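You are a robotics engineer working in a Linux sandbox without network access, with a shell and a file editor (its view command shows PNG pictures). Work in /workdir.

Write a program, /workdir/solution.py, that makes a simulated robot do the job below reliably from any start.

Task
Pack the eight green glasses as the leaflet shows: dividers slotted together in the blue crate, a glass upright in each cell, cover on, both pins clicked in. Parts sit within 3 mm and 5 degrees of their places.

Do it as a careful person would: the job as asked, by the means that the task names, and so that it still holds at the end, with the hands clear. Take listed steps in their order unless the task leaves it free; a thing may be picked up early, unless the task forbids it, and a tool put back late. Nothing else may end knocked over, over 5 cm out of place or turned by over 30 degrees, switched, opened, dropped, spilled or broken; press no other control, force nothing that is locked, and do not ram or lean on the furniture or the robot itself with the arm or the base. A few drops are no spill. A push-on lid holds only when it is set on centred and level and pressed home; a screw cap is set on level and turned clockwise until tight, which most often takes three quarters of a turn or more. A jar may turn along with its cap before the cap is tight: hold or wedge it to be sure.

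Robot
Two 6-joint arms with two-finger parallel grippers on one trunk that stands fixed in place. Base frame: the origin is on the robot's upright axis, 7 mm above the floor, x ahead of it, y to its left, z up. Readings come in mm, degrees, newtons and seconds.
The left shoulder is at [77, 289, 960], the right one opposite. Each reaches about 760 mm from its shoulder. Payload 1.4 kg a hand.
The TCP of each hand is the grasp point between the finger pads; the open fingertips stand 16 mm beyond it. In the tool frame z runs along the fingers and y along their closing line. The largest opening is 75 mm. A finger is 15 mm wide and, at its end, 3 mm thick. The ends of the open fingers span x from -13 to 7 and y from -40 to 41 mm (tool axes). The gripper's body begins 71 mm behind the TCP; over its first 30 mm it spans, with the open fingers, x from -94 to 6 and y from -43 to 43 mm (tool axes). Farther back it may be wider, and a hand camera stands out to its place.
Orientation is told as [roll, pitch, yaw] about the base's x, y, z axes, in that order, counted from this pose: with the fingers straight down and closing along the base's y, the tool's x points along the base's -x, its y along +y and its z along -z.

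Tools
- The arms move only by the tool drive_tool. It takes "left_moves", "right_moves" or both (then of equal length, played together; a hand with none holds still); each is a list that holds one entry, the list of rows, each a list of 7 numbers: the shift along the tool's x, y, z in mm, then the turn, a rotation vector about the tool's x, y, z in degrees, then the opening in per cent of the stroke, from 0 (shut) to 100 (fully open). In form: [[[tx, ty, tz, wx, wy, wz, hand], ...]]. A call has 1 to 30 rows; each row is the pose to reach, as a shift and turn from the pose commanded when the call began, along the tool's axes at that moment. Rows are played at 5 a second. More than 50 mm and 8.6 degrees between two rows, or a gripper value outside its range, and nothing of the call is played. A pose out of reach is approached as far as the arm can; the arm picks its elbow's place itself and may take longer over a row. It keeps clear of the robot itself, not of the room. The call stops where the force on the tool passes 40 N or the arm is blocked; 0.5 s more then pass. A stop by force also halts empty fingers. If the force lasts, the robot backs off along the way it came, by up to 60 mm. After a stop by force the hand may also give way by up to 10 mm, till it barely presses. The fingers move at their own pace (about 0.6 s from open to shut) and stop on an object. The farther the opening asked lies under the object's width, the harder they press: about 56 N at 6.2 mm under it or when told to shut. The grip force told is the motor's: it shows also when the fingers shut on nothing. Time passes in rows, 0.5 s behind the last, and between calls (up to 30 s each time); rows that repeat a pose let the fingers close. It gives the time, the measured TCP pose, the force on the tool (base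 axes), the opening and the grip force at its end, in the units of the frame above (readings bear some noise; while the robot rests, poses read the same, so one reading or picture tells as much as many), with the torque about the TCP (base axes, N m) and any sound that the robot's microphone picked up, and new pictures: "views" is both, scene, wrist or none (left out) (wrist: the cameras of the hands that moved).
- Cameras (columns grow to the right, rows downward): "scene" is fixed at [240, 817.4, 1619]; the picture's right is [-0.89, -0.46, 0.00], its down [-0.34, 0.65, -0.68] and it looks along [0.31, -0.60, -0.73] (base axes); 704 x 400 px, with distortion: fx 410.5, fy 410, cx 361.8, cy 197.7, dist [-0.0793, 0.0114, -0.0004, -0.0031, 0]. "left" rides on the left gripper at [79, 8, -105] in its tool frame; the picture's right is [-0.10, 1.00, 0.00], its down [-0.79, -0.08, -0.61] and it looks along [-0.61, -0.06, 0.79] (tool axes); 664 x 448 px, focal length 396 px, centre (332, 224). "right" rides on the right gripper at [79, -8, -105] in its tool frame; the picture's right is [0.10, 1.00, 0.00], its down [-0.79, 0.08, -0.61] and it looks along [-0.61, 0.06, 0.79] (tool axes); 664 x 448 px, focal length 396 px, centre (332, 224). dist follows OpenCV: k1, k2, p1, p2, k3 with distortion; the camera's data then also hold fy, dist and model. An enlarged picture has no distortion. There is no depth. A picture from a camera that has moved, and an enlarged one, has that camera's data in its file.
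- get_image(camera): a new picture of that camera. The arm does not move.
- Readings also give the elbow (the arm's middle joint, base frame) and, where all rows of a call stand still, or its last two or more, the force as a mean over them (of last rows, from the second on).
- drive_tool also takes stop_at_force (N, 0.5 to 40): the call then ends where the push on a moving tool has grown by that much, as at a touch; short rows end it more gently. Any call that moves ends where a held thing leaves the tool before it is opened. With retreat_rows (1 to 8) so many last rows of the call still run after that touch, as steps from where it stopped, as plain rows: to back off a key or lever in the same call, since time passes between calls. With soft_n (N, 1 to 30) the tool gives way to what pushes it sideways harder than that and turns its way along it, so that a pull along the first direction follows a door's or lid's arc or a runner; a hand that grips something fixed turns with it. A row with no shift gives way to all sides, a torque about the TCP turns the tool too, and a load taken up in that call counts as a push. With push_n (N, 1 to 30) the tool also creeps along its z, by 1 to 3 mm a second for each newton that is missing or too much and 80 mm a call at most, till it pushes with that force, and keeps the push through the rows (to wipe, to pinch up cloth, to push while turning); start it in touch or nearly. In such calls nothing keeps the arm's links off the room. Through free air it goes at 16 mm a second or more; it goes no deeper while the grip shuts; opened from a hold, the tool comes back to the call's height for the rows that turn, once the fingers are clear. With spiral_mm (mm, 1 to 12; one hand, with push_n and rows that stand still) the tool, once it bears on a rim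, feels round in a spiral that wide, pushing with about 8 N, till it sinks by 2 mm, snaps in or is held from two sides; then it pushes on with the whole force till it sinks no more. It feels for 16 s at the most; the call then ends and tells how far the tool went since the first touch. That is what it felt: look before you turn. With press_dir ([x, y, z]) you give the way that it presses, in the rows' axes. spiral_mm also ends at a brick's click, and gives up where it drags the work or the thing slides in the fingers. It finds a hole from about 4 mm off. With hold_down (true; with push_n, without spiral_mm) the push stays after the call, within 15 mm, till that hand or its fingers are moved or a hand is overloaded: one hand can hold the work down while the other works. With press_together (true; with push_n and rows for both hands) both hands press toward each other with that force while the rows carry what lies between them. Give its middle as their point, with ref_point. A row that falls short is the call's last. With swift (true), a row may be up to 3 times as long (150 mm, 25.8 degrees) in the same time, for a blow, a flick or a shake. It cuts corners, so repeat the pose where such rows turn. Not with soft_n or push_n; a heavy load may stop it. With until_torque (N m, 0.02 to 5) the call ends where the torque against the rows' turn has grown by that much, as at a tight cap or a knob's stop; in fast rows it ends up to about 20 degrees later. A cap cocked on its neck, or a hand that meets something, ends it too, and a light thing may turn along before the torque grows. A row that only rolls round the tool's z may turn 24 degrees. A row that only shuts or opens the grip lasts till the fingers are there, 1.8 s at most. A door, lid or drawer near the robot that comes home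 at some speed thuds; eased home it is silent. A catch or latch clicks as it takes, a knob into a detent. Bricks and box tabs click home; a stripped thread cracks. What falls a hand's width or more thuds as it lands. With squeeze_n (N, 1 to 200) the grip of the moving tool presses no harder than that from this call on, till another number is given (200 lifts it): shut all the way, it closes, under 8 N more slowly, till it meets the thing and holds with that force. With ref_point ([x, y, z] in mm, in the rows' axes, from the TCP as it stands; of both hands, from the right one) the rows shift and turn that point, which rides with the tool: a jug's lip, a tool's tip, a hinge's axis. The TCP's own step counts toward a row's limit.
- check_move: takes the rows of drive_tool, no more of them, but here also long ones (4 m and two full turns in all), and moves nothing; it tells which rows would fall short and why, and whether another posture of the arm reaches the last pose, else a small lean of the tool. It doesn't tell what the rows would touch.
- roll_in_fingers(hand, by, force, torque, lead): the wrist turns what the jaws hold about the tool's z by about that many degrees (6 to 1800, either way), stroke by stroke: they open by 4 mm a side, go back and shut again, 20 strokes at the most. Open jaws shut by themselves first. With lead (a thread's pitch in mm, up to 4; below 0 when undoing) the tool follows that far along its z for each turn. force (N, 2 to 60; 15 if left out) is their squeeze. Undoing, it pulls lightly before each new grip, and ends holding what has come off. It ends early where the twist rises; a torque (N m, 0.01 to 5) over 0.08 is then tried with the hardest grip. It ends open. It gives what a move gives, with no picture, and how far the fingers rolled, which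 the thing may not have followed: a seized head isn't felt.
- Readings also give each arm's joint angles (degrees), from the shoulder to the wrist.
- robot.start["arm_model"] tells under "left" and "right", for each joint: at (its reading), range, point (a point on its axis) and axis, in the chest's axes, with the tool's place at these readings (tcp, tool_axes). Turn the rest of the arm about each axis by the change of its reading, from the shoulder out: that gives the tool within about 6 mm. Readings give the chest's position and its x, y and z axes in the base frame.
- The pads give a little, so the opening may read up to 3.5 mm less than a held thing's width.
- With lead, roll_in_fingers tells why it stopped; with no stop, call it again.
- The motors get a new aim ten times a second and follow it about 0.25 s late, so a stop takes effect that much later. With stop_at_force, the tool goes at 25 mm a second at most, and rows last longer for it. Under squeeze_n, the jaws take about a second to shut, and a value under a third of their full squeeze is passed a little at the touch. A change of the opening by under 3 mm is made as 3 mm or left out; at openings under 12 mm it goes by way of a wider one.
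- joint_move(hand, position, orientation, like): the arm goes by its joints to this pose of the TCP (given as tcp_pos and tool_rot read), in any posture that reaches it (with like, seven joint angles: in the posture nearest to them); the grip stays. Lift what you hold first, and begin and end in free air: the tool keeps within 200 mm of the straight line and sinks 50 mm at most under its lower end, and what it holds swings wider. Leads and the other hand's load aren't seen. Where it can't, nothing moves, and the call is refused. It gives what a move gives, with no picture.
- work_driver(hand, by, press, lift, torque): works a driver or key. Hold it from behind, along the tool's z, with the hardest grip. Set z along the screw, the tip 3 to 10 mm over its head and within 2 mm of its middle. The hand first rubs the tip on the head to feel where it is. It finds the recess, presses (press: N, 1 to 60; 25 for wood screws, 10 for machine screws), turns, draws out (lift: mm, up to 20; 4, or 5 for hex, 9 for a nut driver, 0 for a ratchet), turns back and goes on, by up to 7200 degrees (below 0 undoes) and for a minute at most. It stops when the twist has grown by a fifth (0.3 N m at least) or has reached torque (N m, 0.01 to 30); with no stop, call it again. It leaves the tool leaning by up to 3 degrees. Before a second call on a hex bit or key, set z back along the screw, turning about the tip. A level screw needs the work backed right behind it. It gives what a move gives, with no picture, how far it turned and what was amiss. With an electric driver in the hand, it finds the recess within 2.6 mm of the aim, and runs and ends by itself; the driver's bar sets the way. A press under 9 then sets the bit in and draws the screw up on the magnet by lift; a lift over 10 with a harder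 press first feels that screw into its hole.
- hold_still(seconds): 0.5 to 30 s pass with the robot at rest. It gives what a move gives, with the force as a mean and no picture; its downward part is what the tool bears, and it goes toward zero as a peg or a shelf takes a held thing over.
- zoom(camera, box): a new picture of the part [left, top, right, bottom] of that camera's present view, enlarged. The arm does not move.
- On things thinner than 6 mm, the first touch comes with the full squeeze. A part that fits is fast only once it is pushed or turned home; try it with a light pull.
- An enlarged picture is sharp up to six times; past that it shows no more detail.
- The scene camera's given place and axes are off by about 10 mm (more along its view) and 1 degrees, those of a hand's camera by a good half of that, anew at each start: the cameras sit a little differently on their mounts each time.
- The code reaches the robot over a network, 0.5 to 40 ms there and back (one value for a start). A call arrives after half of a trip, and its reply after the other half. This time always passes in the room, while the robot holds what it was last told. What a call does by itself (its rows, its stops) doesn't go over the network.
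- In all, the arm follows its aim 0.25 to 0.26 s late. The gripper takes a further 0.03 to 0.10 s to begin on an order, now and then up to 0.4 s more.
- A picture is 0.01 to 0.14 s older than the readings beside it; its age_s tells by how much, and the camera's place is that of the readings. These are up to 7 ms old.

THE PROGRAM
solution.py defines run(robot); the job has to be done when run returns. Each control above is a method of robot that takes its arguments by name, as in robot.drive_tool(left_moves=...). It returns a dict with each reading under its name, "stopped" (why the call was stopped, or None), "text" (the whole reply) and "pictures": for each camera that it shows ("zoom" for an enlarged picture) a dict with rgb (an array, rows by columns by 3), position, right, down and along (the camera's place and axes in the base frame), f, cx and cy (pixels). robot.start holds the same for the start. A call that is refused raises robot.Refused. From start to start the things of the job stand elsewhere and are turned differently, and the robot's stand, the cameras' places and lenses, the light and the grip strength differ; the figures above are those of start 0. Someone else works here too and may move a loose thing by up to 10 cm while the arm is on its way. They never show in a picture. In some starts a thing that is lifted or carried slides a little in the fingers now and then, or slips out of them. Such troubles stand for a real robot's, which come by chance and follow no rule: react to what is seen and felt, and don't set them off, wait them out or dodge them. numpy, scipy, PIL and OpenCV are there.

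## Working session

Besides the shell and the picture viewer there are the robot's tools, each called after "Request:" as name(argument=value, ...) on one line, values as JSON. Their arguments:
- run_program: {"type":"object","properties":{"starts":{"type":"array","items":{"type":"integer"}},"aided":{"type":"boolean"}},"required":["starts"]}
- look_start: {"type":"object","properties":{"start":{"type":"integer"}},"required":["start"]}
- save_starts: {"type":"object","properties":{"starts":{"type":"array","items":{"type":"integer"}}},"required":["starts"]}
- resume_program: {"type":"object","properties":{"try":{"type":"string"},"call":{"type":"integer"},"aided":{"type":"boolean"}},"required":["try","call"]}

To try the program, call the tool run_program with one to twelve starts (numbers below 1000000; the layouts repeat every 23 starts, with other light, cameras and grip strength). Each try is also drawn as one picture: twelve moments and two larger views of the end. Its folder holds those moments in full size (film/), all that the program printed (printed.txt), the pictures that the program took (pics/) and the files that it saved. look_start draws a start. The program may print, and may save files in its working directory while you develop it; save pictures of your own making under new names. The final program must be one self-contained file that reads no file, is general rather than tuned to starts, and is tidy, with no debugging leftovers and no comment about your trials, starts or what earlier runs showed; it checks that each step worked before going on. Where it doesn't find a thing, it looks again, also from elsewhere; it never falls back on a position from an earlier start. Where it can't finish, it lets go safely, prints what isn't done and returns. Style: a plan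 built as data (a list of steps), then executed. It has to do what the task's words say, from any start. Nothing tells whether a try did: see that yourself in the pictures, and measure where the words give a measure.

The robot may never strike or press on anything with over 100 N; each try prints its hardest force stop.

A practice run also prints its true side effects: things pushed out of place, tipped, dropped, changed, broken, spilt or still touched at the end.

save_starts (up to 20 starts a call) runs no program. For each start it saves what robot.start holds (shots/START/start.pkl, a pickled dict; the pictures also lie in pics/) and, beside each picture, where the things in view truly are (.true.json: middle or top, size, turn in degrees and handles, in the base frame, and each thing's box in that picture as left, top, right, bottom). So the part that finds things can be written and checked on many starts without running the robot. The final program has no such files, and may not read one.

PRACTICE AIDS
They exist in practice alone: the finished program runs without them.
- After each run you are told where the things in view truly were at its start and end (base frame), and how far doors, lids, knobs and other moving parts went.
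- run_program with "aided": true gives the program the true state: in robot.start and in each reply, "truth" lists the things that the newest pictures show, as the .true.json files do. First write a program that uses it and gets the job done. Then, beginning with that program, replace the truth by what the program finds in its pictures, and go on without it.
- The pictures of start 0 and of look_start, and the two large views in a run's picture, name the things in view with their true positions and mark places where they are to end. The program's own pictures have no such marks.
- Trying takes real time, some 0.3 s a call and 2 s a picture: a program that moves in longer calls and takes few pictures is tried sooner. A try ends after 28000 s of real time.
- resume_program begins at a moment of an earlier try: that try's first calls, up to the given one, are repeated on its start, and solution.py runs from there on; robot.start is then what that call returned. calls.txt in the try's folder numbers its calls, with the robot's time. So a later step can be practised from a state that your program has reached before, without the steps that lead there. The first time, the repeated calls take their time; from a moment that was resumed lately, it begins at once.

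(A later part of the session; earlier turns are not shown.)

View /workdir/view/a.png

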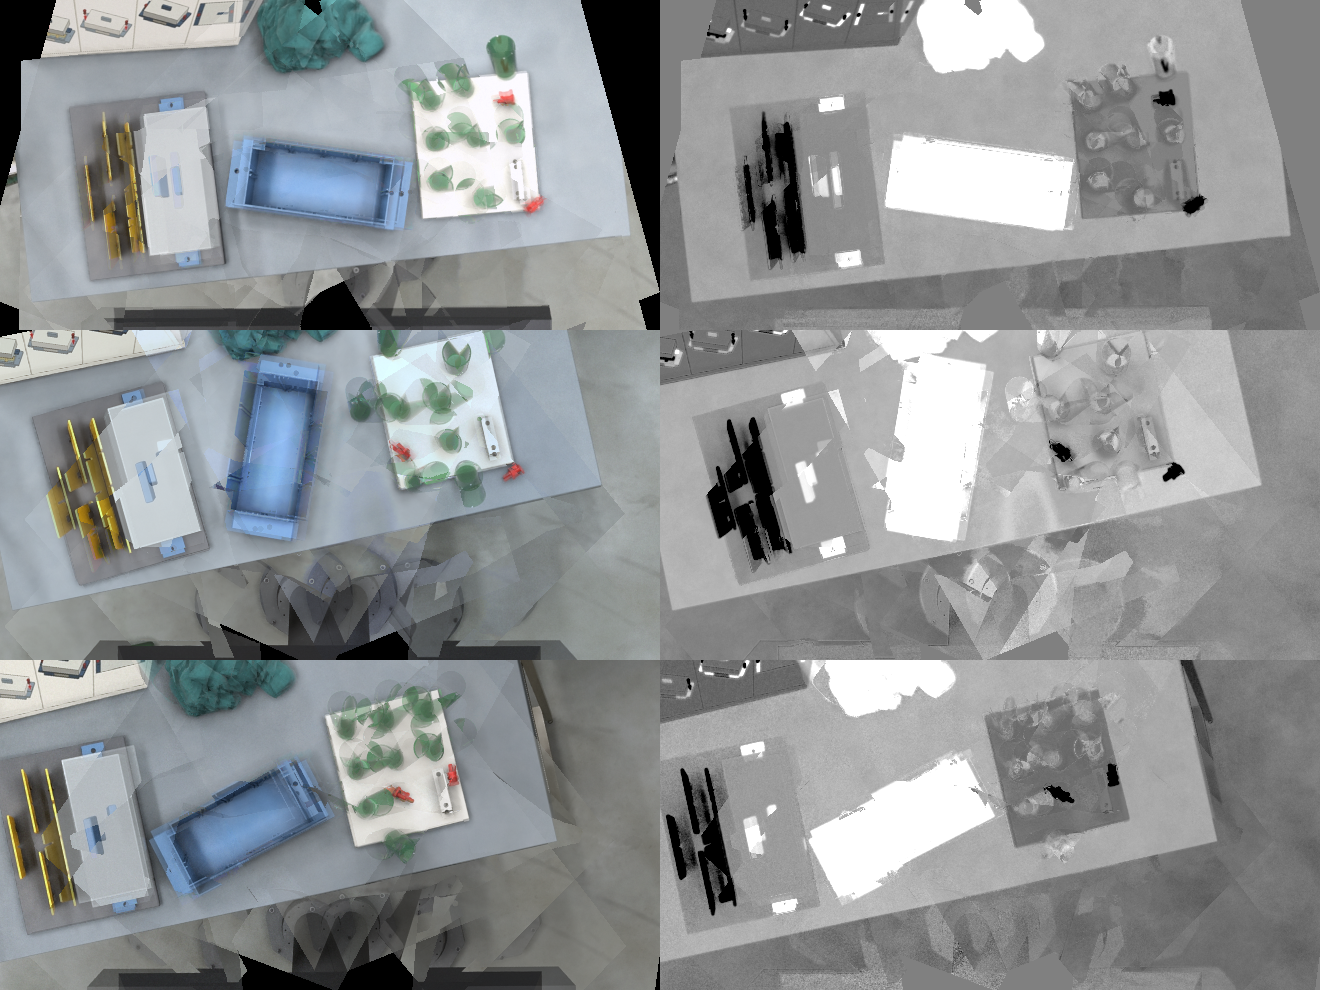

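```bash
cd /workdir && wc -l src/*.py exp/*.py tools/*.py && cat build.sh
```

```text
    10 src/_head.py
   131 src/a_kin.py
   240 src/b_shapes.py
    71 src/b_things.py
   154 src/c_vision.py
   186 src/d_arm.py
   166 src/e_find.py
   127 src/f_bench.py
    67 src/g_job.py
    42 exp/dev.py
    22 exp/e1.py
    13 exp/e2.py
    37 exp/e3.py
    37 exp/e4.py
    31 exp/e5.py
    33 exp/e6.py
     9 exp/e7.py
    24 exp/e8.py
    82 exp/rec.py
    29 tools/arm_id0.py
    37 tools/arm_id1.py
    12 tools/col.py
    24 tools/crate_ba.py
   110 tools/crate_fit.py
     9 tools/crop.py
    21 tools/data.py
    39 tools/dims.py
    29 tools/dims2.py
    15 tools/kfit.py
    63 tools/lib.py
    15 tools/mont.py
    35 tools/reach.py
    21 tools/reach2.py
    13 tools/t_bias.py
    30 tools/t_crate.py
     8 tools/t_crate2.py
    22 tools/t_find.py
    16 tools/t_fing.py
    34 tools/t_fing2.py
    11 tools/t_kin.py
    16 tools/topmap.py
  2091 total
#!/bin/bash
# build.sh [extra files]: concatenates the sources into solution.py
cd /workdir; (for f in $(LC_ALL=C ls src/*.py); do cat $f; echo; done; cat /dev/null "$@") > solution.py; python -m py_compile solution.py && wc -l solution.py
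```

```bash
cd /workdir && cat src/_head.py src/a_kin.py src/b_shapes.py
```

```text
"""Packs eight glasses: dividers into the crate, a glass into each cell, cover on, both pins in."""
import itertools
import math
from collections import namedtuple
from functools import lru_cache

import cv2
import numpy as np
from scipy import ndimage
from scipy.spatial.transform import Rotation

# ---------------------------------------------------------------- geometry

UP = np.array([0.0, 0.0, 1.0])
FINGERS_DOWN = np.diag([-1.0, 1.0, -1.0])


def unit(v):
    v = np.asarray(v, float)
    return v / (np.linalg.norm(v, axis=-1, keepdims=True) + 1e-12)


def turn(vector):
    """Rotation matrix of a rotation vector in degrees."""
    return cv2.Rodrigues(np.radians(np.asarray(vector, float)))[0]


def turn_of(matrix):
    """Rotation vector in degrees of a rotation matrix."""
    return Rotation.from_matrix(matrix[:3, :3]).as_rotvec(degrees=True)


def pose(place=(0, 0, 0), axes=None):
    frame = np.eye(4)
    frame[:3, 3] = place
    if axes is not None:
        frame[:3, :3] = axes
    return frame


def shift(x=0.0, y=0.0, z=0.0):
    return pose((x, y, z))


def spin(x=0.0, y=0.0, z=0.0):
    return pose(axes=turn((x, y, z)))


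def inverse(frame):
    return pose(-frame[:3, :3].T @ frame[:3, 3], frame[:3, :3].T)


def apply(frame, points):
    return np.asarray(points, float) @ frame[:3, :3].T + frame[:3, 3]


def wrap(angle, period=360.0):
    return (angle + period / 2) % period - period / 2


def heading(frame):
    return math.degrees(math.atan2(frame[1, 0], frame[0, 0]))


def tilt(frame):
    return math.degrees(math.acos(np.clip(frame[2, 2], -1, 1)))


def levelled(frame):
    return pose(frame[:3, 3]) @ spin(z=heading(frame))


def facing(frame, other):
    """The frame, or its twin half a turn round, whichever points the other's way."""
    return frame if frame[:3, 0] @ other[:3, 0] >= 0 else frame * [-1, -1, 1, 1]


def axes_of(rpy):
    return Rotation.from_euler('xyz', rpy, degrees=True).as_matrix() @ FINGERS_DOWN


def rpy_of(frame):
    return Rotation.from_matrix(frame[:3, :3] @ FINGERS_DOWN).as_euler('xyz', degrees=True)


# ---------------------------------------------------------------- kinematics
# Joints, in degrees: bearing, shoulder, elbow, wrist pitch, wrist yaw, roll.

HANDS = ('left', 'right')
ARM_FOOT = {'left': np.array([60.0, 300.0, 960.0]), 'right': np.array([60.0, -300.0, 960.0])}
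SHOULDER, UPPER_ARM, FOREARM, WRIST, TOOL_SIDE, TOOL_LENGTH = 20.0, 264.0, 252.24, 74.0, 44.0, 166.3
ELBOW_BEND = 13.76
JOINT_LOW = np.array([-148.0, -88.0, 2.0, -88.0, -88.0, -118.0])
JOINT_HIGH = np.array([148.0, 118.0, 175.0, 88.0, 88.0, 118.0])


def chain(hand, q):
    """Tool pose, a point on each joint's axis and the axes themselves."""
    a, s, e, p, w, r = np.radians(q)
    out = np.array([math.cos(a), math.sin(a), 0.0])
    side = np.array([-out[1], out[0], 0.0])

    def link(angle):
        return out * math.sin(angle) + UP * math.cos(angle)

    shoulder = ARM_FOOT[hand] + SHOULDER * out
    elbow = shoulder + UPPER_ARM * link(s)
    wrist = elbow + FOREARM * link(s + e - math.radians(ELBOW_BEND))
    along, across = link(s + e + p), link(s + e + p + math.pi / 2)
    palm = wrist + WRIST * along
    z = along * math.cos(w) - side * math.sin(w)
    y = side * math.cos(w) + along * math.sin(w)
    x, y = across * math.cos(r) + y * math.sin(r), y * math.cos(r) - across * math.sin(r)
    tool = pose(palm + TOOL_SIDE * x + TOOL_LENGTH * z, np.array([x, y, z]).T)
    return (tool, np.array([ARM_FOOT[hand], shoulder, elbow, wrist, palm, palm]),
            np.array([UP, side, side, side, across, z]))


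def forward(hand, q):
    return chain(hand, q)[0]


def backward(hand, tools, offsets=np.zeros(6)):
    """Joints for one or many tool poses, and the room (degrees) left to the nearest limit."""
    x, y, z, place = (tools[..., :3, k] for k in range(4))
    palm = place - TOOL_SIDE * x - TOOL_LENGTH * z - ARM_FOOT[hand]
    a = np.arctan2(palm[..., 1], palm[..., 0])
    c, s = np.cos(a), np.sin(a)
    pitch = np.arctan2(z[..., 0] * c + z[..., 1] * s, z[..., 2]) % (2 * np.pi)
    w = np.arcsin(np.clip(z[..., 0] * s - z[..., 1] * c, -1, 1))
    r = np.arctan2(x[..., 1] * c - x[..., 0] * s, y[..., 1] * c - y[..., 0] * s)
    out = np.hypot(palm[..., 0], palm[..., 1]) - SHOULDER - WRIST * np.sin(pitch)
    high = palm[..., 2] - WRIST * np.cos(pitch)
    cosine = (out ** 2 + high ** 2 - UPPER_ARM ** 2 - FOREARM ** 2) / (2 * UPPER_ARM * FOREARM)
    bend = np.arccos(np.clip(cosine, -1, 1))
    shoulder = np.arctan2(out, high) - np.arctan2(FOREARM * np.sin(bend), UPPER_ARM + FOREARM * np.cos(bend))
    elbow = bend + math.radians(ELBOW_BEND)
    q = np.degrees(np.stack([a, shoulder, elbow, pitch - shoulder - elbow, w, r], -1)) - offsets
    room = np.minimum(q - JOINT_LOW, JOINT_HIGH - q).min(-1)
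    stretch = np.where(cosine < 1, np.degrees(bend), (1 - cosine) * 100) - offsets[2] - 12.0
    return q, np.minimum(room, stretch)

# ---------------------------------------------------------------- shapes
# A shape tells which of its edges an eye sees. An edge sample is a point, the edge's direction,
# the side on which its cue is the stronger, and that cue.

Edges = namedtuple('Edges', 'points along side cue')
ANY, BRIGHT, BLUE, YELLOW, RED, GREEN, RIM = range(7)
CUE_WEIGHTS = np.array([[0, 0, 0, 0], [0.58, 0.58, 0.58, 0], [-0.8, 0, 0.8, 0], [0.4, 0.3, -0.7, 0],
                        [0.6, -0.3, -0.3, 0], [0, 0, 0, 1], [0, 0, 0, 1]], np.float32)


def join(groups):
    return Edges(*(np.concatenate(column) for column in zip(*groups)))


def keep(edges, chosen):
    return Edges(*(column[chosen] for column in edges))


def line(start, end, side, cue, step=4.5):
    start, end = np.array(start, float), np.array(end, float)
    count = max(1, round(np.linalg.norm(end - start) / step))
    points = start + np.outer((np.arange(count) + 0.5) / count, end - start)
    return Edges(points, np.tile(unit(end - start), (count, 1)), np.tile(side, (count, 1)), np.full(count, cue))


def circle(centre, radius, sign, cue, count):
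    angle = (np.arange(count) + 0.5) * 2 * np.pi / count
    out = np.stack([np.cos(angle), np.sin(angle), 0 * angle], 1)
    return Edges(centre + radius * out, np.cross(UP, out), sign * out, np.full(count, cue))


def mirrored(edges, *axes):
    for axis in axes:
        flip = 1 - 2 * np.eye(3)[axis]
        edges = join([edges, Edges(edges.points * flip, edges.along * flip, edges.side * flip, edges.cue)])
    return edges


def corners(low, high):
    return np.array(list(itertools.product(*zip(low, high))), float)


def unhidden(edges, eye, blocks):
    """The edge samples whose line of sight passes through none of the boxes."""
    sight = unit(eye - edges.points)[:, None] + 1e-9
    near = (blocks[:, 0] + 0.05 - edges.points[:, None]) / sight
    far = (blocks[:, 1] - 0.05 - edges.points[:, None]) / sight
    enter, leave = np.minimum(near, far).max(-1), np.maximum(near, far).min(-1)
    return keep(edges, ~(leave > np.maximum(enter, 0) + 0.1).any(1))


def paired(*blocks):
    """Boxes (low, high) and their twins half a turn round."""
    blocks = np.array(blocks, float)
    return np.sort(np.concatenate([blocks, blocks * [-1, -1, 1]]), axis=1)


class Boxy:
    """Straight edges, hidden by the part's own boxes."""

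    def __init__(self, edges, blocks):
        self.edges, self.blocks = edges, blocks

    def __call__(self, eye):
        return unhidden(self.edges, eye, self.blocks)


class Plate:
    """The silhouette of an anticlockwise (x, z) outline with some thickness along y."""

    def __init__(self, outline, half, cue):
        points = np.array([(x, 0.0, z) for x, z in outline])
        ahead = np.roll(points, -1, 0)
        normals = unit(np.cross([0, 1, 0], ahead - points))
        thick = np.array([0.0, half, 0.0])
        groups, faces = [], []
        for start, end, normal, before in zip(points, ahead, normals, np.roll(normals, 1, 0)):
            step = 5.0 if abs(normal[2]) > 0.9 else 2.0
            for a, b, other, gap in ((start + thick, end + thick, unit(thick), step),
                                     (start - thick, end - thick, -unit(thick), step),
                                     (start - thick * 0.6, start + thick * 0.6, before, 1.0)):
                if other is not before or np.cross(normal, before)[1] > 0:
                    groups.append(line(a, b, -normal - other, cue, gap))
                    faces += [(normal, other)] * len(groups[-1].cue)
        self.edges, self.faces = join(groups), np.array(faces)

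    def __call__(self, eye):
        facing = np.einsum('nkj,nj->nk', self.faces, eye - self.edges.points)
        return keep(self.edges, facing.prod(1) < 0)


def limbs(low, high, eye, cue, step):
    """The two contour lines of a cone between the (z, radius) pairs."""
    slope = (high[1] - low[1]) / (high[0] - low[0])
    cosine = (low[1] + slope * (eye[2] - low[0])) / (math.hypot(eye[0], eye[1]) + 1e-9)
    found = []
    for sign in (1, -1) if abs(cosine) < 1 else ():
        angle = math.atan2(eye[1], eye[0]) + sign * math.acos(cosine)
        out = np.array([math.cos(angle), math.sin(angle), 0.0])
        found.append(line(out * low[1] + UP * low[0], out * high[1] + UP * high[0], -out, cue, step))
    return found


class Turned:
    """The silhouette of an opaque body with a (z, radius) profile."""

    def __init__(self, profile, cue):
        self.profile, self.cue = np.array(profile, float), cue
        self.rings = join([circle(UP * z, r, -1, cue, int(r * 4)) for z, r in profile])
        self.levels = np.arange(profile[0][0], profile[-1][0] + 0.01, 0.5)
        self.radii = np.interp(self.levels, *self.profile.T)

    def __call__(self, eye):
        groups = [self.rings]
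        for low, high in zip(self.profile[:-1], self.profile[1:]):
            groups += limbs(low, high, eye, self.cue, 1.5) if high[0] - low[0] > 1 else []
        edges = join(groups)
        depths = np.array([0.7, 1.5, 2.5, 4, 6, 8, 11, 14, 18, 22, 27, 32, 38])
        passed = edges.points[:, None] + unit(eye - edges.points)[:, None] * np.r_[depths, -depths][:, None]
        inside = np.hypot(passed[..., 0], passed[..., 1]) < np.interp(passed[..., 2], *self.profile.T, 0, 0) - 0.08
        return keep(edges, ~inside.any(1))


# The crate's frame is at the middle of its underside, x along its length.
CRATE_LENGTH, CRATE_BODY, CRATE_WIDTH = 165.5, 135.5, 67.3
INNER_LENGTH, INNER_WIDTH, LIP = 126.4, 58.4, 2.2
FLOOR, FLANGE_LOW, LEDGE, CRATE_TOP = 4.0, 24.2, 36.0, 46.0
HOLE = 152.4


def crate_shapes():
    flange = mirrored(join([
        line((CRATE_LENGTH, 0, LEDGE), (CRATE_LENGTH, CRATE_WIDTH - 2, LEDGE), UP, ANY),
        line((CRATE_BODY + 2, CRATE_WIDTH, LEDGE), (CRATE_LENGTH - 2, CRATE_WIDTH, LEDGE), UP, ANY, 3),
        line((CRATE_LENGTH, 0, FLANGE_LOW), (CRATE_LENGTH, CRATE_WIDTH - 2, FLANGE_LOW), UP, ANY, 8),
        line((CRATE_BODY + 2, CRATE_WIDTH, FLANGE_LOW), (CRATE_LENGTH - 2, CRATE_WIDTH, FLANGE_LOW), UP, ANY, 6),
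        line((CRATE_LENGTH, CRATE_WIDTH, FLANGE_LOW + 2), (CRATE_LENGTH, CRATE_WIDTH, LEDGE - 2), UP, ANY)]), 0, 1)
    holes = mirrored(circle(np.array([HOLE, 0, LEDGE]), 4.25, 1, BRIGHT, 12), 0)
    lip = mirrored(join([
        line((INNER_LENGTH, 8, CRATE_TOP), (INNER_LENGTH, INNER_WIDTH - 2, CRATE_TOP), (1, 0, 0), BRIGHT, 5),
        line((8, INNER_WIDTH, CRATE_TOP), (56, INNER_WIDTH, CRATE_TOP), (0, 1, 0), BRIGHT, 5),
        line((72, INNER_WIDTH, CRATE_TOP), (124, INNER_WIDTH, CRATE_TOP), (0, 1, 0), BRIGHT, 5),
        line((INNER_LENGTH + LIP, 0, CRATE_TOP), (INNER_LENGTH + LIP, 56, CRATE_TOP), (-1, 0, 0), BRIGHT, 10),
        line((0, INNER_WIDTH + LIP, CRATE_TOP), (124, INNER_WIDTH + LIP, CRATE_TOP), (0, -1, 0), BRIGHT, 10)]), 0, 1)
    floor = mirrored(join([
        line((INNER_LENGTH, 10, FLOOR), (INNER_LENGTH, INNER_WIDTH - 6, FLOOR), (-1, 0, 0), BRIGHT, 7),
        line((10, INNER_WIDTH, FLOOR), (54, INNER_WIDTH, FLOOR), (0, -1, 0), BRIGHT, 7),
        line((74, INNER_WIDTH, FLOOR), (120, INNER_WIDTH, FLOOR), (0, -1, 0), BRIGHT, 7)]), 0, 1)
    walls = paired(((INNER_LENGTH, -CRATE_WIDTH, FLANGE_LOW), (CRATE_LENGTH, CRATE_WIDTH, LEDGE)),
                   ((INNER_LENGTH, -CRATE_WIDTH, 0), (CRATE_BODY, CRATE_WIDTH, LEDGE)),
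                   ((-CRATE_BODY, INNER_WIDTH, 0), (CRATE_BODY, CRATE_WIDTH, LEDGE)),
                   ((INNER_LENGTH, -INNER_WIDTH - LIP, 0), (INNER_LENGTH + LIP, INNER_WIDTH + LIP, CRATE_TOP)),
                   ((-INNER_LENGTH - LIP, INNER_WIDTH, 0), (INNER_LENGTH + LIP, INNER_WIDTH + LIP, CRATE_TOP)))
    return Boxy(join([flange, holes, lip, floor]), walls), Boxy(join([flange, holes, lip]), walls)


EMPTY_CRATE, FILLED_CRATE = crate_shapes()

# The other parts' frames are also at the middle of their undersides; the pin's is at its tip.
BOARD = 8.0
LONG_HALF, SHORT_HALF, DIVIDER_HEIGHT, PITCH = 126.0, 58.0, 40.0, 64.0
COVER_LENGTH, COVER_WIDTH, COVER_HEIGHT, TAB, TAB_WIDTH = 133.8, 66.1, 40.7, 3.9, 22.1
HANDLE_LENGTH, HANDLE_TOP = 34.1, 64.5
GLASS_HEIGHT, GLASS_RADIUS = 66.0, 24.5
PIN_PROFILE = [(0, 2.6), (1.9, 3.9), (16.3, 3.9), (16.31, 9.5), (19.8, 9.5), (22.9, 8), (34.5, 8), (38.1, 10.55),
               (41.8, 10.55), (42.8, 9.5)]
PIN_SHAFT, PIN_LENGTH = 16.3, 42.5


def divider_shape(half, slots, slots_up):
    edge = [(half, 36), (half - 2, 40)]
    for x in slots:
        edge += [(x + 3.8, 40), (x + 1.8, 36), (x + 1.8, 19.5), (x - 1.8, 19.5), (x - 1.8, 36), (x - 3.8, 40)]
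    outline = [(2 - half, 0), (half - 2, 0), (half, 2)] + edge + [(2 - half, 40), (-half, 36), (-half, 2)]
    return Plate(outline if slots_up else [(-x, DIVIDER_HEIGHT - z) for x, z in outline], 1.5, YELLOW)


def cover_shape():
    edges = mirrored(join([
        line((0, COVER_WIDTH, COVER_HEIGHT), (COVER_LENGTH - 1, COVER_WIDTH, COVER_HEIGHT), (0, -1, 0), BRIGHT),
        line((COVER_LENGTH, 0, COVER_HEIGHT), (COVER_LENGTH, COVER_WIDTH - 1, COVER_HEIGHT), (-1, 0, 0), BRIGHT),
        line((CRATE_LENGTH, 0, TAB), (CRATE_LENGTH, TAB_WIDTH - 1, TAB), UP, ANY, 3),
        line((COVER_LENGTH + 2, TAB_WIDTH, TAB), (CRATE_LENGTH - 1, TAB_WIDTH, TAB), UP, ANY)]), 0, 1)
    holes = mirrored(circle(np.array([HOLE, 0, TAB]), 4.55, 1, BRIGHT, 12), 0)
    body = Boxy(join([edges, holes]),
                np.array([[(-COVER_LENGTH, -COVER_WIDTH, 0), (COVER_LENGTH, COVER_WIDTH, COVER_HEIGHT)],
                          [(-HANDLE_LENGTH, -7, COVER_HEIGHT), (HANDLE_LENGTH, 7, HANDLE_TOP)]]))
    handle = Plate([(-HANDLE_LENGTH, 44.3), (HANDLE_LENGTH, 44.3), (HANDLE_LENGTH, HANDLE_TOP),
                    (-HANDLE_LENGTH, HANDLE_TOP)], 6.4, BLUE)
    return lambda eye: join([body(eye), handle(eye)])


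GLASS_RIM = circle(UP * GLASS_HEIGHT, 23.3, 1, RIM, 48)
GLASS_FLOOR, GLASS_FOOT = circle(UP * 10.5, 19.6, -1, GREEN, 28), circle(UP * 0, 21.8, -1, ANY, 28)


def glass_shape(eye):
    """The rim, the floor as far as it shows through the mouth, and the contour of wall and foot."""
    through = GLASS_FLOOR.points + (eye - GLASS_FLOOR.points) * (GLASS_HEIGHT - 10.5) / max(eye[2] - 10.5, 1)
    outer = ((GLASS_FOOT.points - eye) * GLASS_FOOT.side).sum(1) > 0.06 * eye[2]
    return join([GLASS_RIM, keep(GLASS_FLOOR, np.hypot(through[:, 0], through[:, 1]) < 20),
                 keep(GLASS_FOOT, outer == (eye[2] > 0))] + limbs((4, 22), (58, 24.3), eye, ANY, 6))


# One finger's outline in the tool frame, y counted outward from its pad.
FINGER_FRONT = np.array([(4.6, 0, 15.3), (4.6, 2.9, 16), (7.0, 5.5, -10.4), (7.7, 6.7, -17.4), (10.7, 16.8, -49.7),
                         (11.4, 19.6, -56.5), (12.4, 19.4, -67)])
FINGER_BACK = np.array([(4.6, 0, 15.3), (-4.6, 0, 15.3), (-10.2, 0, 11.1), (-21.8, 0, -3.7), (-43.5, 0, -37.7),
                        (-62, 0, -63)])
STROKE = 75.0


def finger_edges(width):
    groups = [line(a, b, (0, 1, 1), BRIGHT, 0.5 if k == 0 else 1.5)
              for k, (a, b) in enumerate(zip(FINGER_FRONT[:4], FINGER_FRONT[1:5]))]
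    groups += [line(a, b, (-1, -1, 1), BRIGHT, 1.5) for a, b in zip(FINGER_BACK[:4], FINGER_BACK[1:5])]
    edges = join(groups)
    return mirrored(edges._replace(points=edges.points + [0, width / 2, 0]), 1)


def gripper_hulls(width):
    """Convex pieces of the gripper that its own camera sees."""
    pieces = [np.r_[FINGER_FRONT[:4], FINGER_BACK[:4]], np.r_[FINGER_FRONT[3:], FINGER_BACK[3:], [(12.4, 0, -67)]]]
    hulls = [(piece + [0, width / 2, 0]) * [1, sign, 1] for piece in pieces for sign in (1, -1)]
    return hulls + [corners((-20, width / 2 - 36, -80), (12.6, width / 2 + 19, -67.5)),
                    corners((-20, -35, -85), (13.4, 44, -77))]


@lru_cache(maxsize=None)
def gripper_balls(width):
    """The hand as balls (x, y, z, radius) in the tool frame."""
    balls = []
    for z in (15, 10, 4, -4, -12, -22, -35, -50, -65):
        front, thick = (np.interp(-z, -FINGER_FRONT[1:, 2], FINGER_FRONT[1:, k]) for k in (0, 1))
        back = np.interp(-z, -FINGER_BACK[1:, 2], FINGER_BACK[1:, 0])
        balls += [(x, sign * (width / 2 + y), z, 0) for x in (front, (2 * front + back) / 3, back)
                  for y in (0, thick) for sign in (1, -1)]
    balls += [(x, y, -82, 15) for x in (-82, -42, 0) for y in (-32, 0, 32)]
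    return np.array(balls + [(92, 0, -120, 26), (50, 0, -135, 15), (-44, 0, -125, 32), (-44, 0, -166, 36)])
```

```bash
cd /workdir && cat src/b_things.py src/c_vision.py
```

```text
# ---------------------------------------------------------------- kinds of things

def grips(places, leans):
    """Tool poses on a thing: at these (x, z) places, closing along its y and leaning about that line."""
    return np.array([shift(x, 0, z) @ spin(y=lean) @ pose(axes=FINGERS_DOWN) for x, z in places for lean in leans])


def bite(tools, depth):
    """The same grips, drawn back till the fingertips reach `depth` under each place."""
    lowest = (tools[:, 2, :3] @ FINGER_BACK.T).min(1)
    return np.array([tool @ shift(z=(depth + low) / -tool[2, 2]) for tool, low in zip(tools, lowest)])


def ring(levels, count=8):
    return np.concatenate([circle(UP * z, radius, 1, ANY, count).points for z, radius in levels])


class Kind:
    """What a sort of thing looks like, how much room it takes and how it is held."""

    def __init__(self, name, count, shape, hull, bulk, grips, width, opening, round_thing=False):
        self.name, self.count, self.shape, self.hull, self.bulk = name, count, shape, hull, bulk
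        self.grips, self.width, self.opening, self.round = grips, width, opening, round_thing
        self.twins = np.array([spin(z=angle) for angle in range(0, 360, 10 if round_thing else 180)])
        self.middle = (hull.min(0) + hull.max(0)) / 2


def divider_kind(name, count, half, slots, slots_up, offsets):
    box = (-half, -1.5, 0), (half, 1.5, DIVIDER_HEIGHT)
    return Kind(name, count, divider_shape(half, slots, slots_up), corners(*box), [box],
                bite(grips([(x, DIVIDER_HEIGHT) for x in offsets], range(-45, 46, 5)), 15), 3.0, 22.0)


LONG = divider_kind('long divider', 1, LONG_HALF, (PITCH, 0, -PITCH), True, (-40, -22, 22, 40))
SHORT = divider_kind('short divider', 3, SHORT_HALF, (0,), False, (-40, -26, -13, 0, 13, 26, 40))
GLASS = Kind('glass', 8, glass_shape, ring([(0, 23), (GLASS_HEIGHT, 26)]),
             [((-GLASS_RADIUS, -GLASS_RADIUS, 0), (GLASS_RADIUS, GLASS_RADIUS, GLASS_HEIGHT), True)],
             grips([(0, GLASS_HEIGHT - 11)], range(-30, 66, 5)) @ shift(1, 0, -9), 48.5, 64.0, True)
COVER = Kind('cover', 1, cover_shape(),
             np.r_[corners((-COVER_LENGTH, -COVER_WIDTH, 0), (COVER_LENGTH, COVER_WIDTH, COVER_HEIGHT)),
                   corners((-CRATE_LENGTH, -TAB_WIDTH, 0), (CRATE_LENGTH, TAB_WIDTH, TAB)),
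                   [(x, y, 0) for x in (-67, 0, 67) for y in (-COVER_WIDTH, 0, COVER_WIDTH)]],
             [((-COVER_LENGTH, -COVER_WIDTH, 0), (COVER_LENGTH, COVER_WIDTH, COVER_HEIGHT)),
              ((-CRATE_LENGTH, -TAB_WIDTH, 0), (CRATE_LENGTH, TAB_WIDTH, TAB)),
              ((-HANDLE_LENGTH, -7, 0), (HANDLE_LENGTH, 7, HANDLE_TOP))],
             bite(grips([(x, HANDLE_TOP) for x in (-14, 0, 14)], range(-40, 46, 5)), 19), 14.0, 36.0)
PIN = Kind('pin', 2, Turned(PIN_PROFILE, RED), ring([(0, 4), (PIN_SHAFT, 10), (PIN_LENGTH, 11)]),
           [((-10.5, -10.5, PIN_SHAFT), (10.5, 10.5, PIN_LENGTH), True), ((-4, -4, 0), (4, 4, PIN_SHAFT), True)],
           grips([(0, 31)], (0, 15, 30, 40, 45, 50, 55, 75, 90, 105, 125)) @ shift(1, 0, -8), 20.0, 36.0, True)
CRATE = Kind('crate', 1, EMPTY_CRATE,
             np.array([(x, y, z) for x in np.linspace(-1, 1, 7) * CRATE_LENGTH for y in (-CRATE_WIDTH, CRATE_WIDTH)
                       for z in (FLANGE_LOW, CRATE_TOP)]),
             [((-CRATE_LENGTH, -CRATE_WIDTH, 0), (CRATE_LENGTH, CRATE_WIDTH, LEDGE)),
              ((-INNER_LENGTH - 4, -INNER_WIDTH - 4, 0), (INNER_LENGTH + 4, INNER_WIDTH + 4, CRATE_TOP))],
             shift(y=(INNER_WIDTH + CRATE_WIDTH) / 2) @ bite(grips([(x, CRATE_TOP) for x in (-32, 32)], range(-30, 31, 10)), 26),
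             9.0, 30.0)


class Thing:
    def __init__(self, kind, frame):
        self.kind, self.frame, self.shape = kind, frame, kind.shape
        self.seat = None  # its pose in the crate's frame, once it is there

    @property
    def middle(self):
        return apply(self.frame, self.kind.middle)

    def contains(self, point):
        size = np.maximum(self.kind.hull.max(0) - self.kind.middle, 14) * 1.1
        return (abs(apply(inverse(self.frame), point) - self.kind.middle) < size).all()

# ---------------------------------------------------------------- pictures

Fit = namedtuple('Fit', 'frame share count spread')


class Picture:
    """A white-balanced picture from a hand's camera, whose pose in the room is `eye`."""

    def __init__(self, data, eye, gains):
        self.rgb = np.asarray(data['rgb'])
        self.focal, self.centre = data['f'], np.array([data['cx'], data['cy']]) - 0.5
        self.eye, self.gains = eye, np.float32(gains)
        self.clear = np.zeros(self.rgb.shape[:2], np.uint8)
        self.clear[3:-3, 3:-3] = 1

    def project(self, points):
        seen = apply(inverse(self.eye), points)
        return seen[..., :2] / np.maximum(seen[..., 2:], 5.0) * self.focal + self.centre

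    def rays(self, pixels):
        flat = (np.asarray(pixels, float) - self.centre) / self.focal
        return unit(np.concatenate([flat, np.ones_like(flat[..., :1])], -1) @ self.eye[:3, :3].T)

    def hide(self, hulls, margin=5):
        """Marks what lies behind these convex bodies as not seen."""
        for hull in hulls:
            outline = cv2.convexHull(np.round(self.project(hull)).astype(np.int32))
            cv2.fillConvexPoly(self.clear, outline, 0)
            cv2.polylines(self.clear, [outline], True, 0, 2 * margin)

    def sees(self, points):
        return sample(self.clear, self.project(points), cv2.INTER_NEAREST) > 0

    def colours(self, pixels):
        """Red, green, blue and the glasses' tint at these pixels."""
        rgb = sample(as_float(self), pixels)
        red, green, blue = np.moveaxis(np.log(rgb + 10), -1, 0)
        return np.concatenate([rgb, 200 * np.clip(green - np.maximum(red, (red + blue) / 2), 0, 1)[..., None]], -1)


@lru_cache(maxsize=6)
def as_float(picture):
    return picture.rgb * picture.gains


@lru_cache(maxsize=40)
def mask(picture, colour):
    """Where the picture has this colour."""
    red, green, blue = cv2.split(cv2.log(cv2.GaussianBlur(as_float(picture), (0, 0), 0.8) + 10))
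    if colour == 'blue':
        found = (blue - red > 0.33) & (blue - green > 0.13)
    elif colour == 'yellow':
        found = (green - blue > 0.5) & (red > green) & (red - green < 0.45)
    elif colour == 'red':
        found = (red - green > 0.5) & (green - blue < 0.3)
    elif colour == 'teal':
        found = (green - red > 0.3) & (green - blue < 0.35 * (green - red)) & (blue - green < 0.1)
    else:
        found = (green - red > 0.1) & (green - (red + blue) / 2 > 0.09) & (green - blue > 0.35 * (green - red))
    return found.astype(np.uint8)


def sample(image, pixels, how=cv2.INTER_LINEAR):
    pixels = np.asarray(pixels, np.float32)
    if not pixels.size:
        return np.zeros(pixels.shape[:-1] + image.shape[2:], image.dtype)
    rows = pixels.reshape(len(pixels) if pixels.ndim > 2 else 1, -1, 2)
    return cv2.remap(image, rows, None, how).reshape(pixels.shape[:-1] + image.shape[2:])


def seek_edges(picture, shape, frame, reach):
    """Looks across each visible edge of the shape for that edge in the picture.

    Gives the points whose edge was found, its pixel, normal and cue there, and how many were sought.
    """
    edges = shape(apply(inverse(frame), picture.eye[:3, 3]))
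    edges = keep(edges, picture.sees(apply(frame, edges.points)))
    if len(edges.cue) < 4:
        return None
    pixels = picture.project(apply(frame, edges.points))
    along = unit(picture.project(apply(frame, edges.points + 0.1 * edges.along)) - pixels)
    normal = along[:, ::-1] * [-1, 1]
    normal[((picture.project(apply(frame, edges.points + 0.1 * edges.side)) - pixels) * normal).sum(1) < 0] *= -1
    rim = int(np.clip(3.6 * picture.focal / np.linalg.norm(apply(frame, edges.points[0]) - picture.eye[:3, 3]), 4, 14))
    offsets = np.arange(-round(2 * reach) - rim, round(2 * reach) + rim + 1) / 2
    spots = pixels[:, None] + normal[:, None] * offsets[:, None]
    profile = sum(picture.colours(spots + k * along[:, None]) for k in (-1.2, 0, 1.2)) / 3

    level = profile[..., :3].mean((1, 2), keepdims=True) + 1
    profile[..., :3] = (profile[..., :3] / level) ** 2.2 * level / 2.2  # blur is even only in linear light

    def moved(by):
        return profile[:, rim + by:profile.shape[1] - rim + by]

    step = moved(2) - moved(-2)
    strength = np.einsum('nmc,nc->nm', step, CUE_WEIGHTS[edges.cue])
    strength[edges.cue == ANY] = np.linalg.norm(step[edges.cue == ANY, :, :3], axis=2)
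    if RIM in edges.cue:
        core = np.mean([moved(k) for k in range(-(rim // 3), rim // 3 + 1)], 0)
        strength[edges.cue == RIM] = (core - (moved(rim) + moved(-rim)) / 2)[edges.cue == RIM, :, 3]
    offsets = offsets[rim:-rim]
    middle = strength[:, 1:-1]
    peaks = (middle >= strength[:, :-2]) & (middle > strength[:, 2:]) & (middle > 7)
    merit = np.sqrt(np.where(peaks, middle, 0)) * np.exp(-0.5 * (offsets[1:-1] / reach) ** 2)
    outside = np.einsum('nmc,nc->nm', moved(-4), CUE_WEIGHTS[edges.cue] * (edges.cue == YELLOW)[:, None])
    merit /= 1 + (np.maximum(outside[:, 1:-1], 0) / 15) ** 2
    found = np.flatnonzero(peaks.any(1))
    best = merit[found].argmax(1) + 1
    before, top, after = (strength[found, best + k] for k in (-1, 0, 1))
    offset = offsets[best] + 0.25 * (before - after) / (before - 2 * top + after)
    return (edges.points[found], pixels[found] + normal[found] * offset[:, None], normal[found],
            edges.cue[found], len(pixels))


def nudge(change):
    return pose(change[:3], turn(change[3:]))


def difference(frame, other):
    """Shift and turn that lead from one frame to the other, in the first one's axes."""
    step = inverse(frame) @ other
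    return np.r_[step[:3, 3], np.degrees(cv2.Rodrigues(step[:3, :3])[0].ravel())]


def misfit(picture, frame, points, pixels, normal):
    """How far the edges lie from where they were found, and how that changes with the frame."""
    local = inverse(picture.eye) @ frame
    seen = apply(local, points)
    scale = picture.focal / seen[:, 2:]
    error = ((pixels - seen[:, :2] * scale - picture.centre) * normal).sum(1)
    slope = np.c_[normal, -(normal * seen[:, :2]).sum(1) / seen[:, 2]] * scale @ local[:3, :3]
    return error, np.c_[slope, np.radians(np.cross(points, slope))]


def fit(pictures, shape, guess, freedom, reaches=(12, 7, 4, 2.5), start=None):
    """Moves the shape onto its edges in the pictures; `freedom` is how far the guess may be off."""
    frame = guess if start is None else start
    prior = np.diag(1 / np.square([*freedom, 0.25]))  # the last unknown is how far edges bleed, in pixels
    for reach in reaches:
        found = [(p, seek_edges(p, shape, frame, reach)) for p in pictures]
        found = [(p, edges) for p, edges in found if edges]
        if not found:
            return Fit(guess, 0.0, 0, np.linalg.inv(prior)[:6, :6])
        signed, bleed = np.concatenate([edges[3] != ANY for _, edges in found]), 0.0
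        for _ in range(4):
            error, slope = map(np.concatenate, zip(*(misfit(p, frame, *edges[:3]) for p, edges in found)))
            slope, left = np.c_[slope, signed], error - bleed * signed
            weighted = slope.T / (1 + (3 * left / reach) ** 2) ** 2 * (2.5 / reach) ** 2
            spread = np.linalg.inv(weighted @ slope + prior)
            *change, bleed = spread @ (weighted @ error - prior @ np.r_[difference(guess, frame), 0])
            frame = frame @ nudge(change)
    count = int((abs(left) < 0.4 * reach).sum())
    return Fit(frame, count / sum(edges[4] for _, edges in found), count, spread[:6, :6])
```

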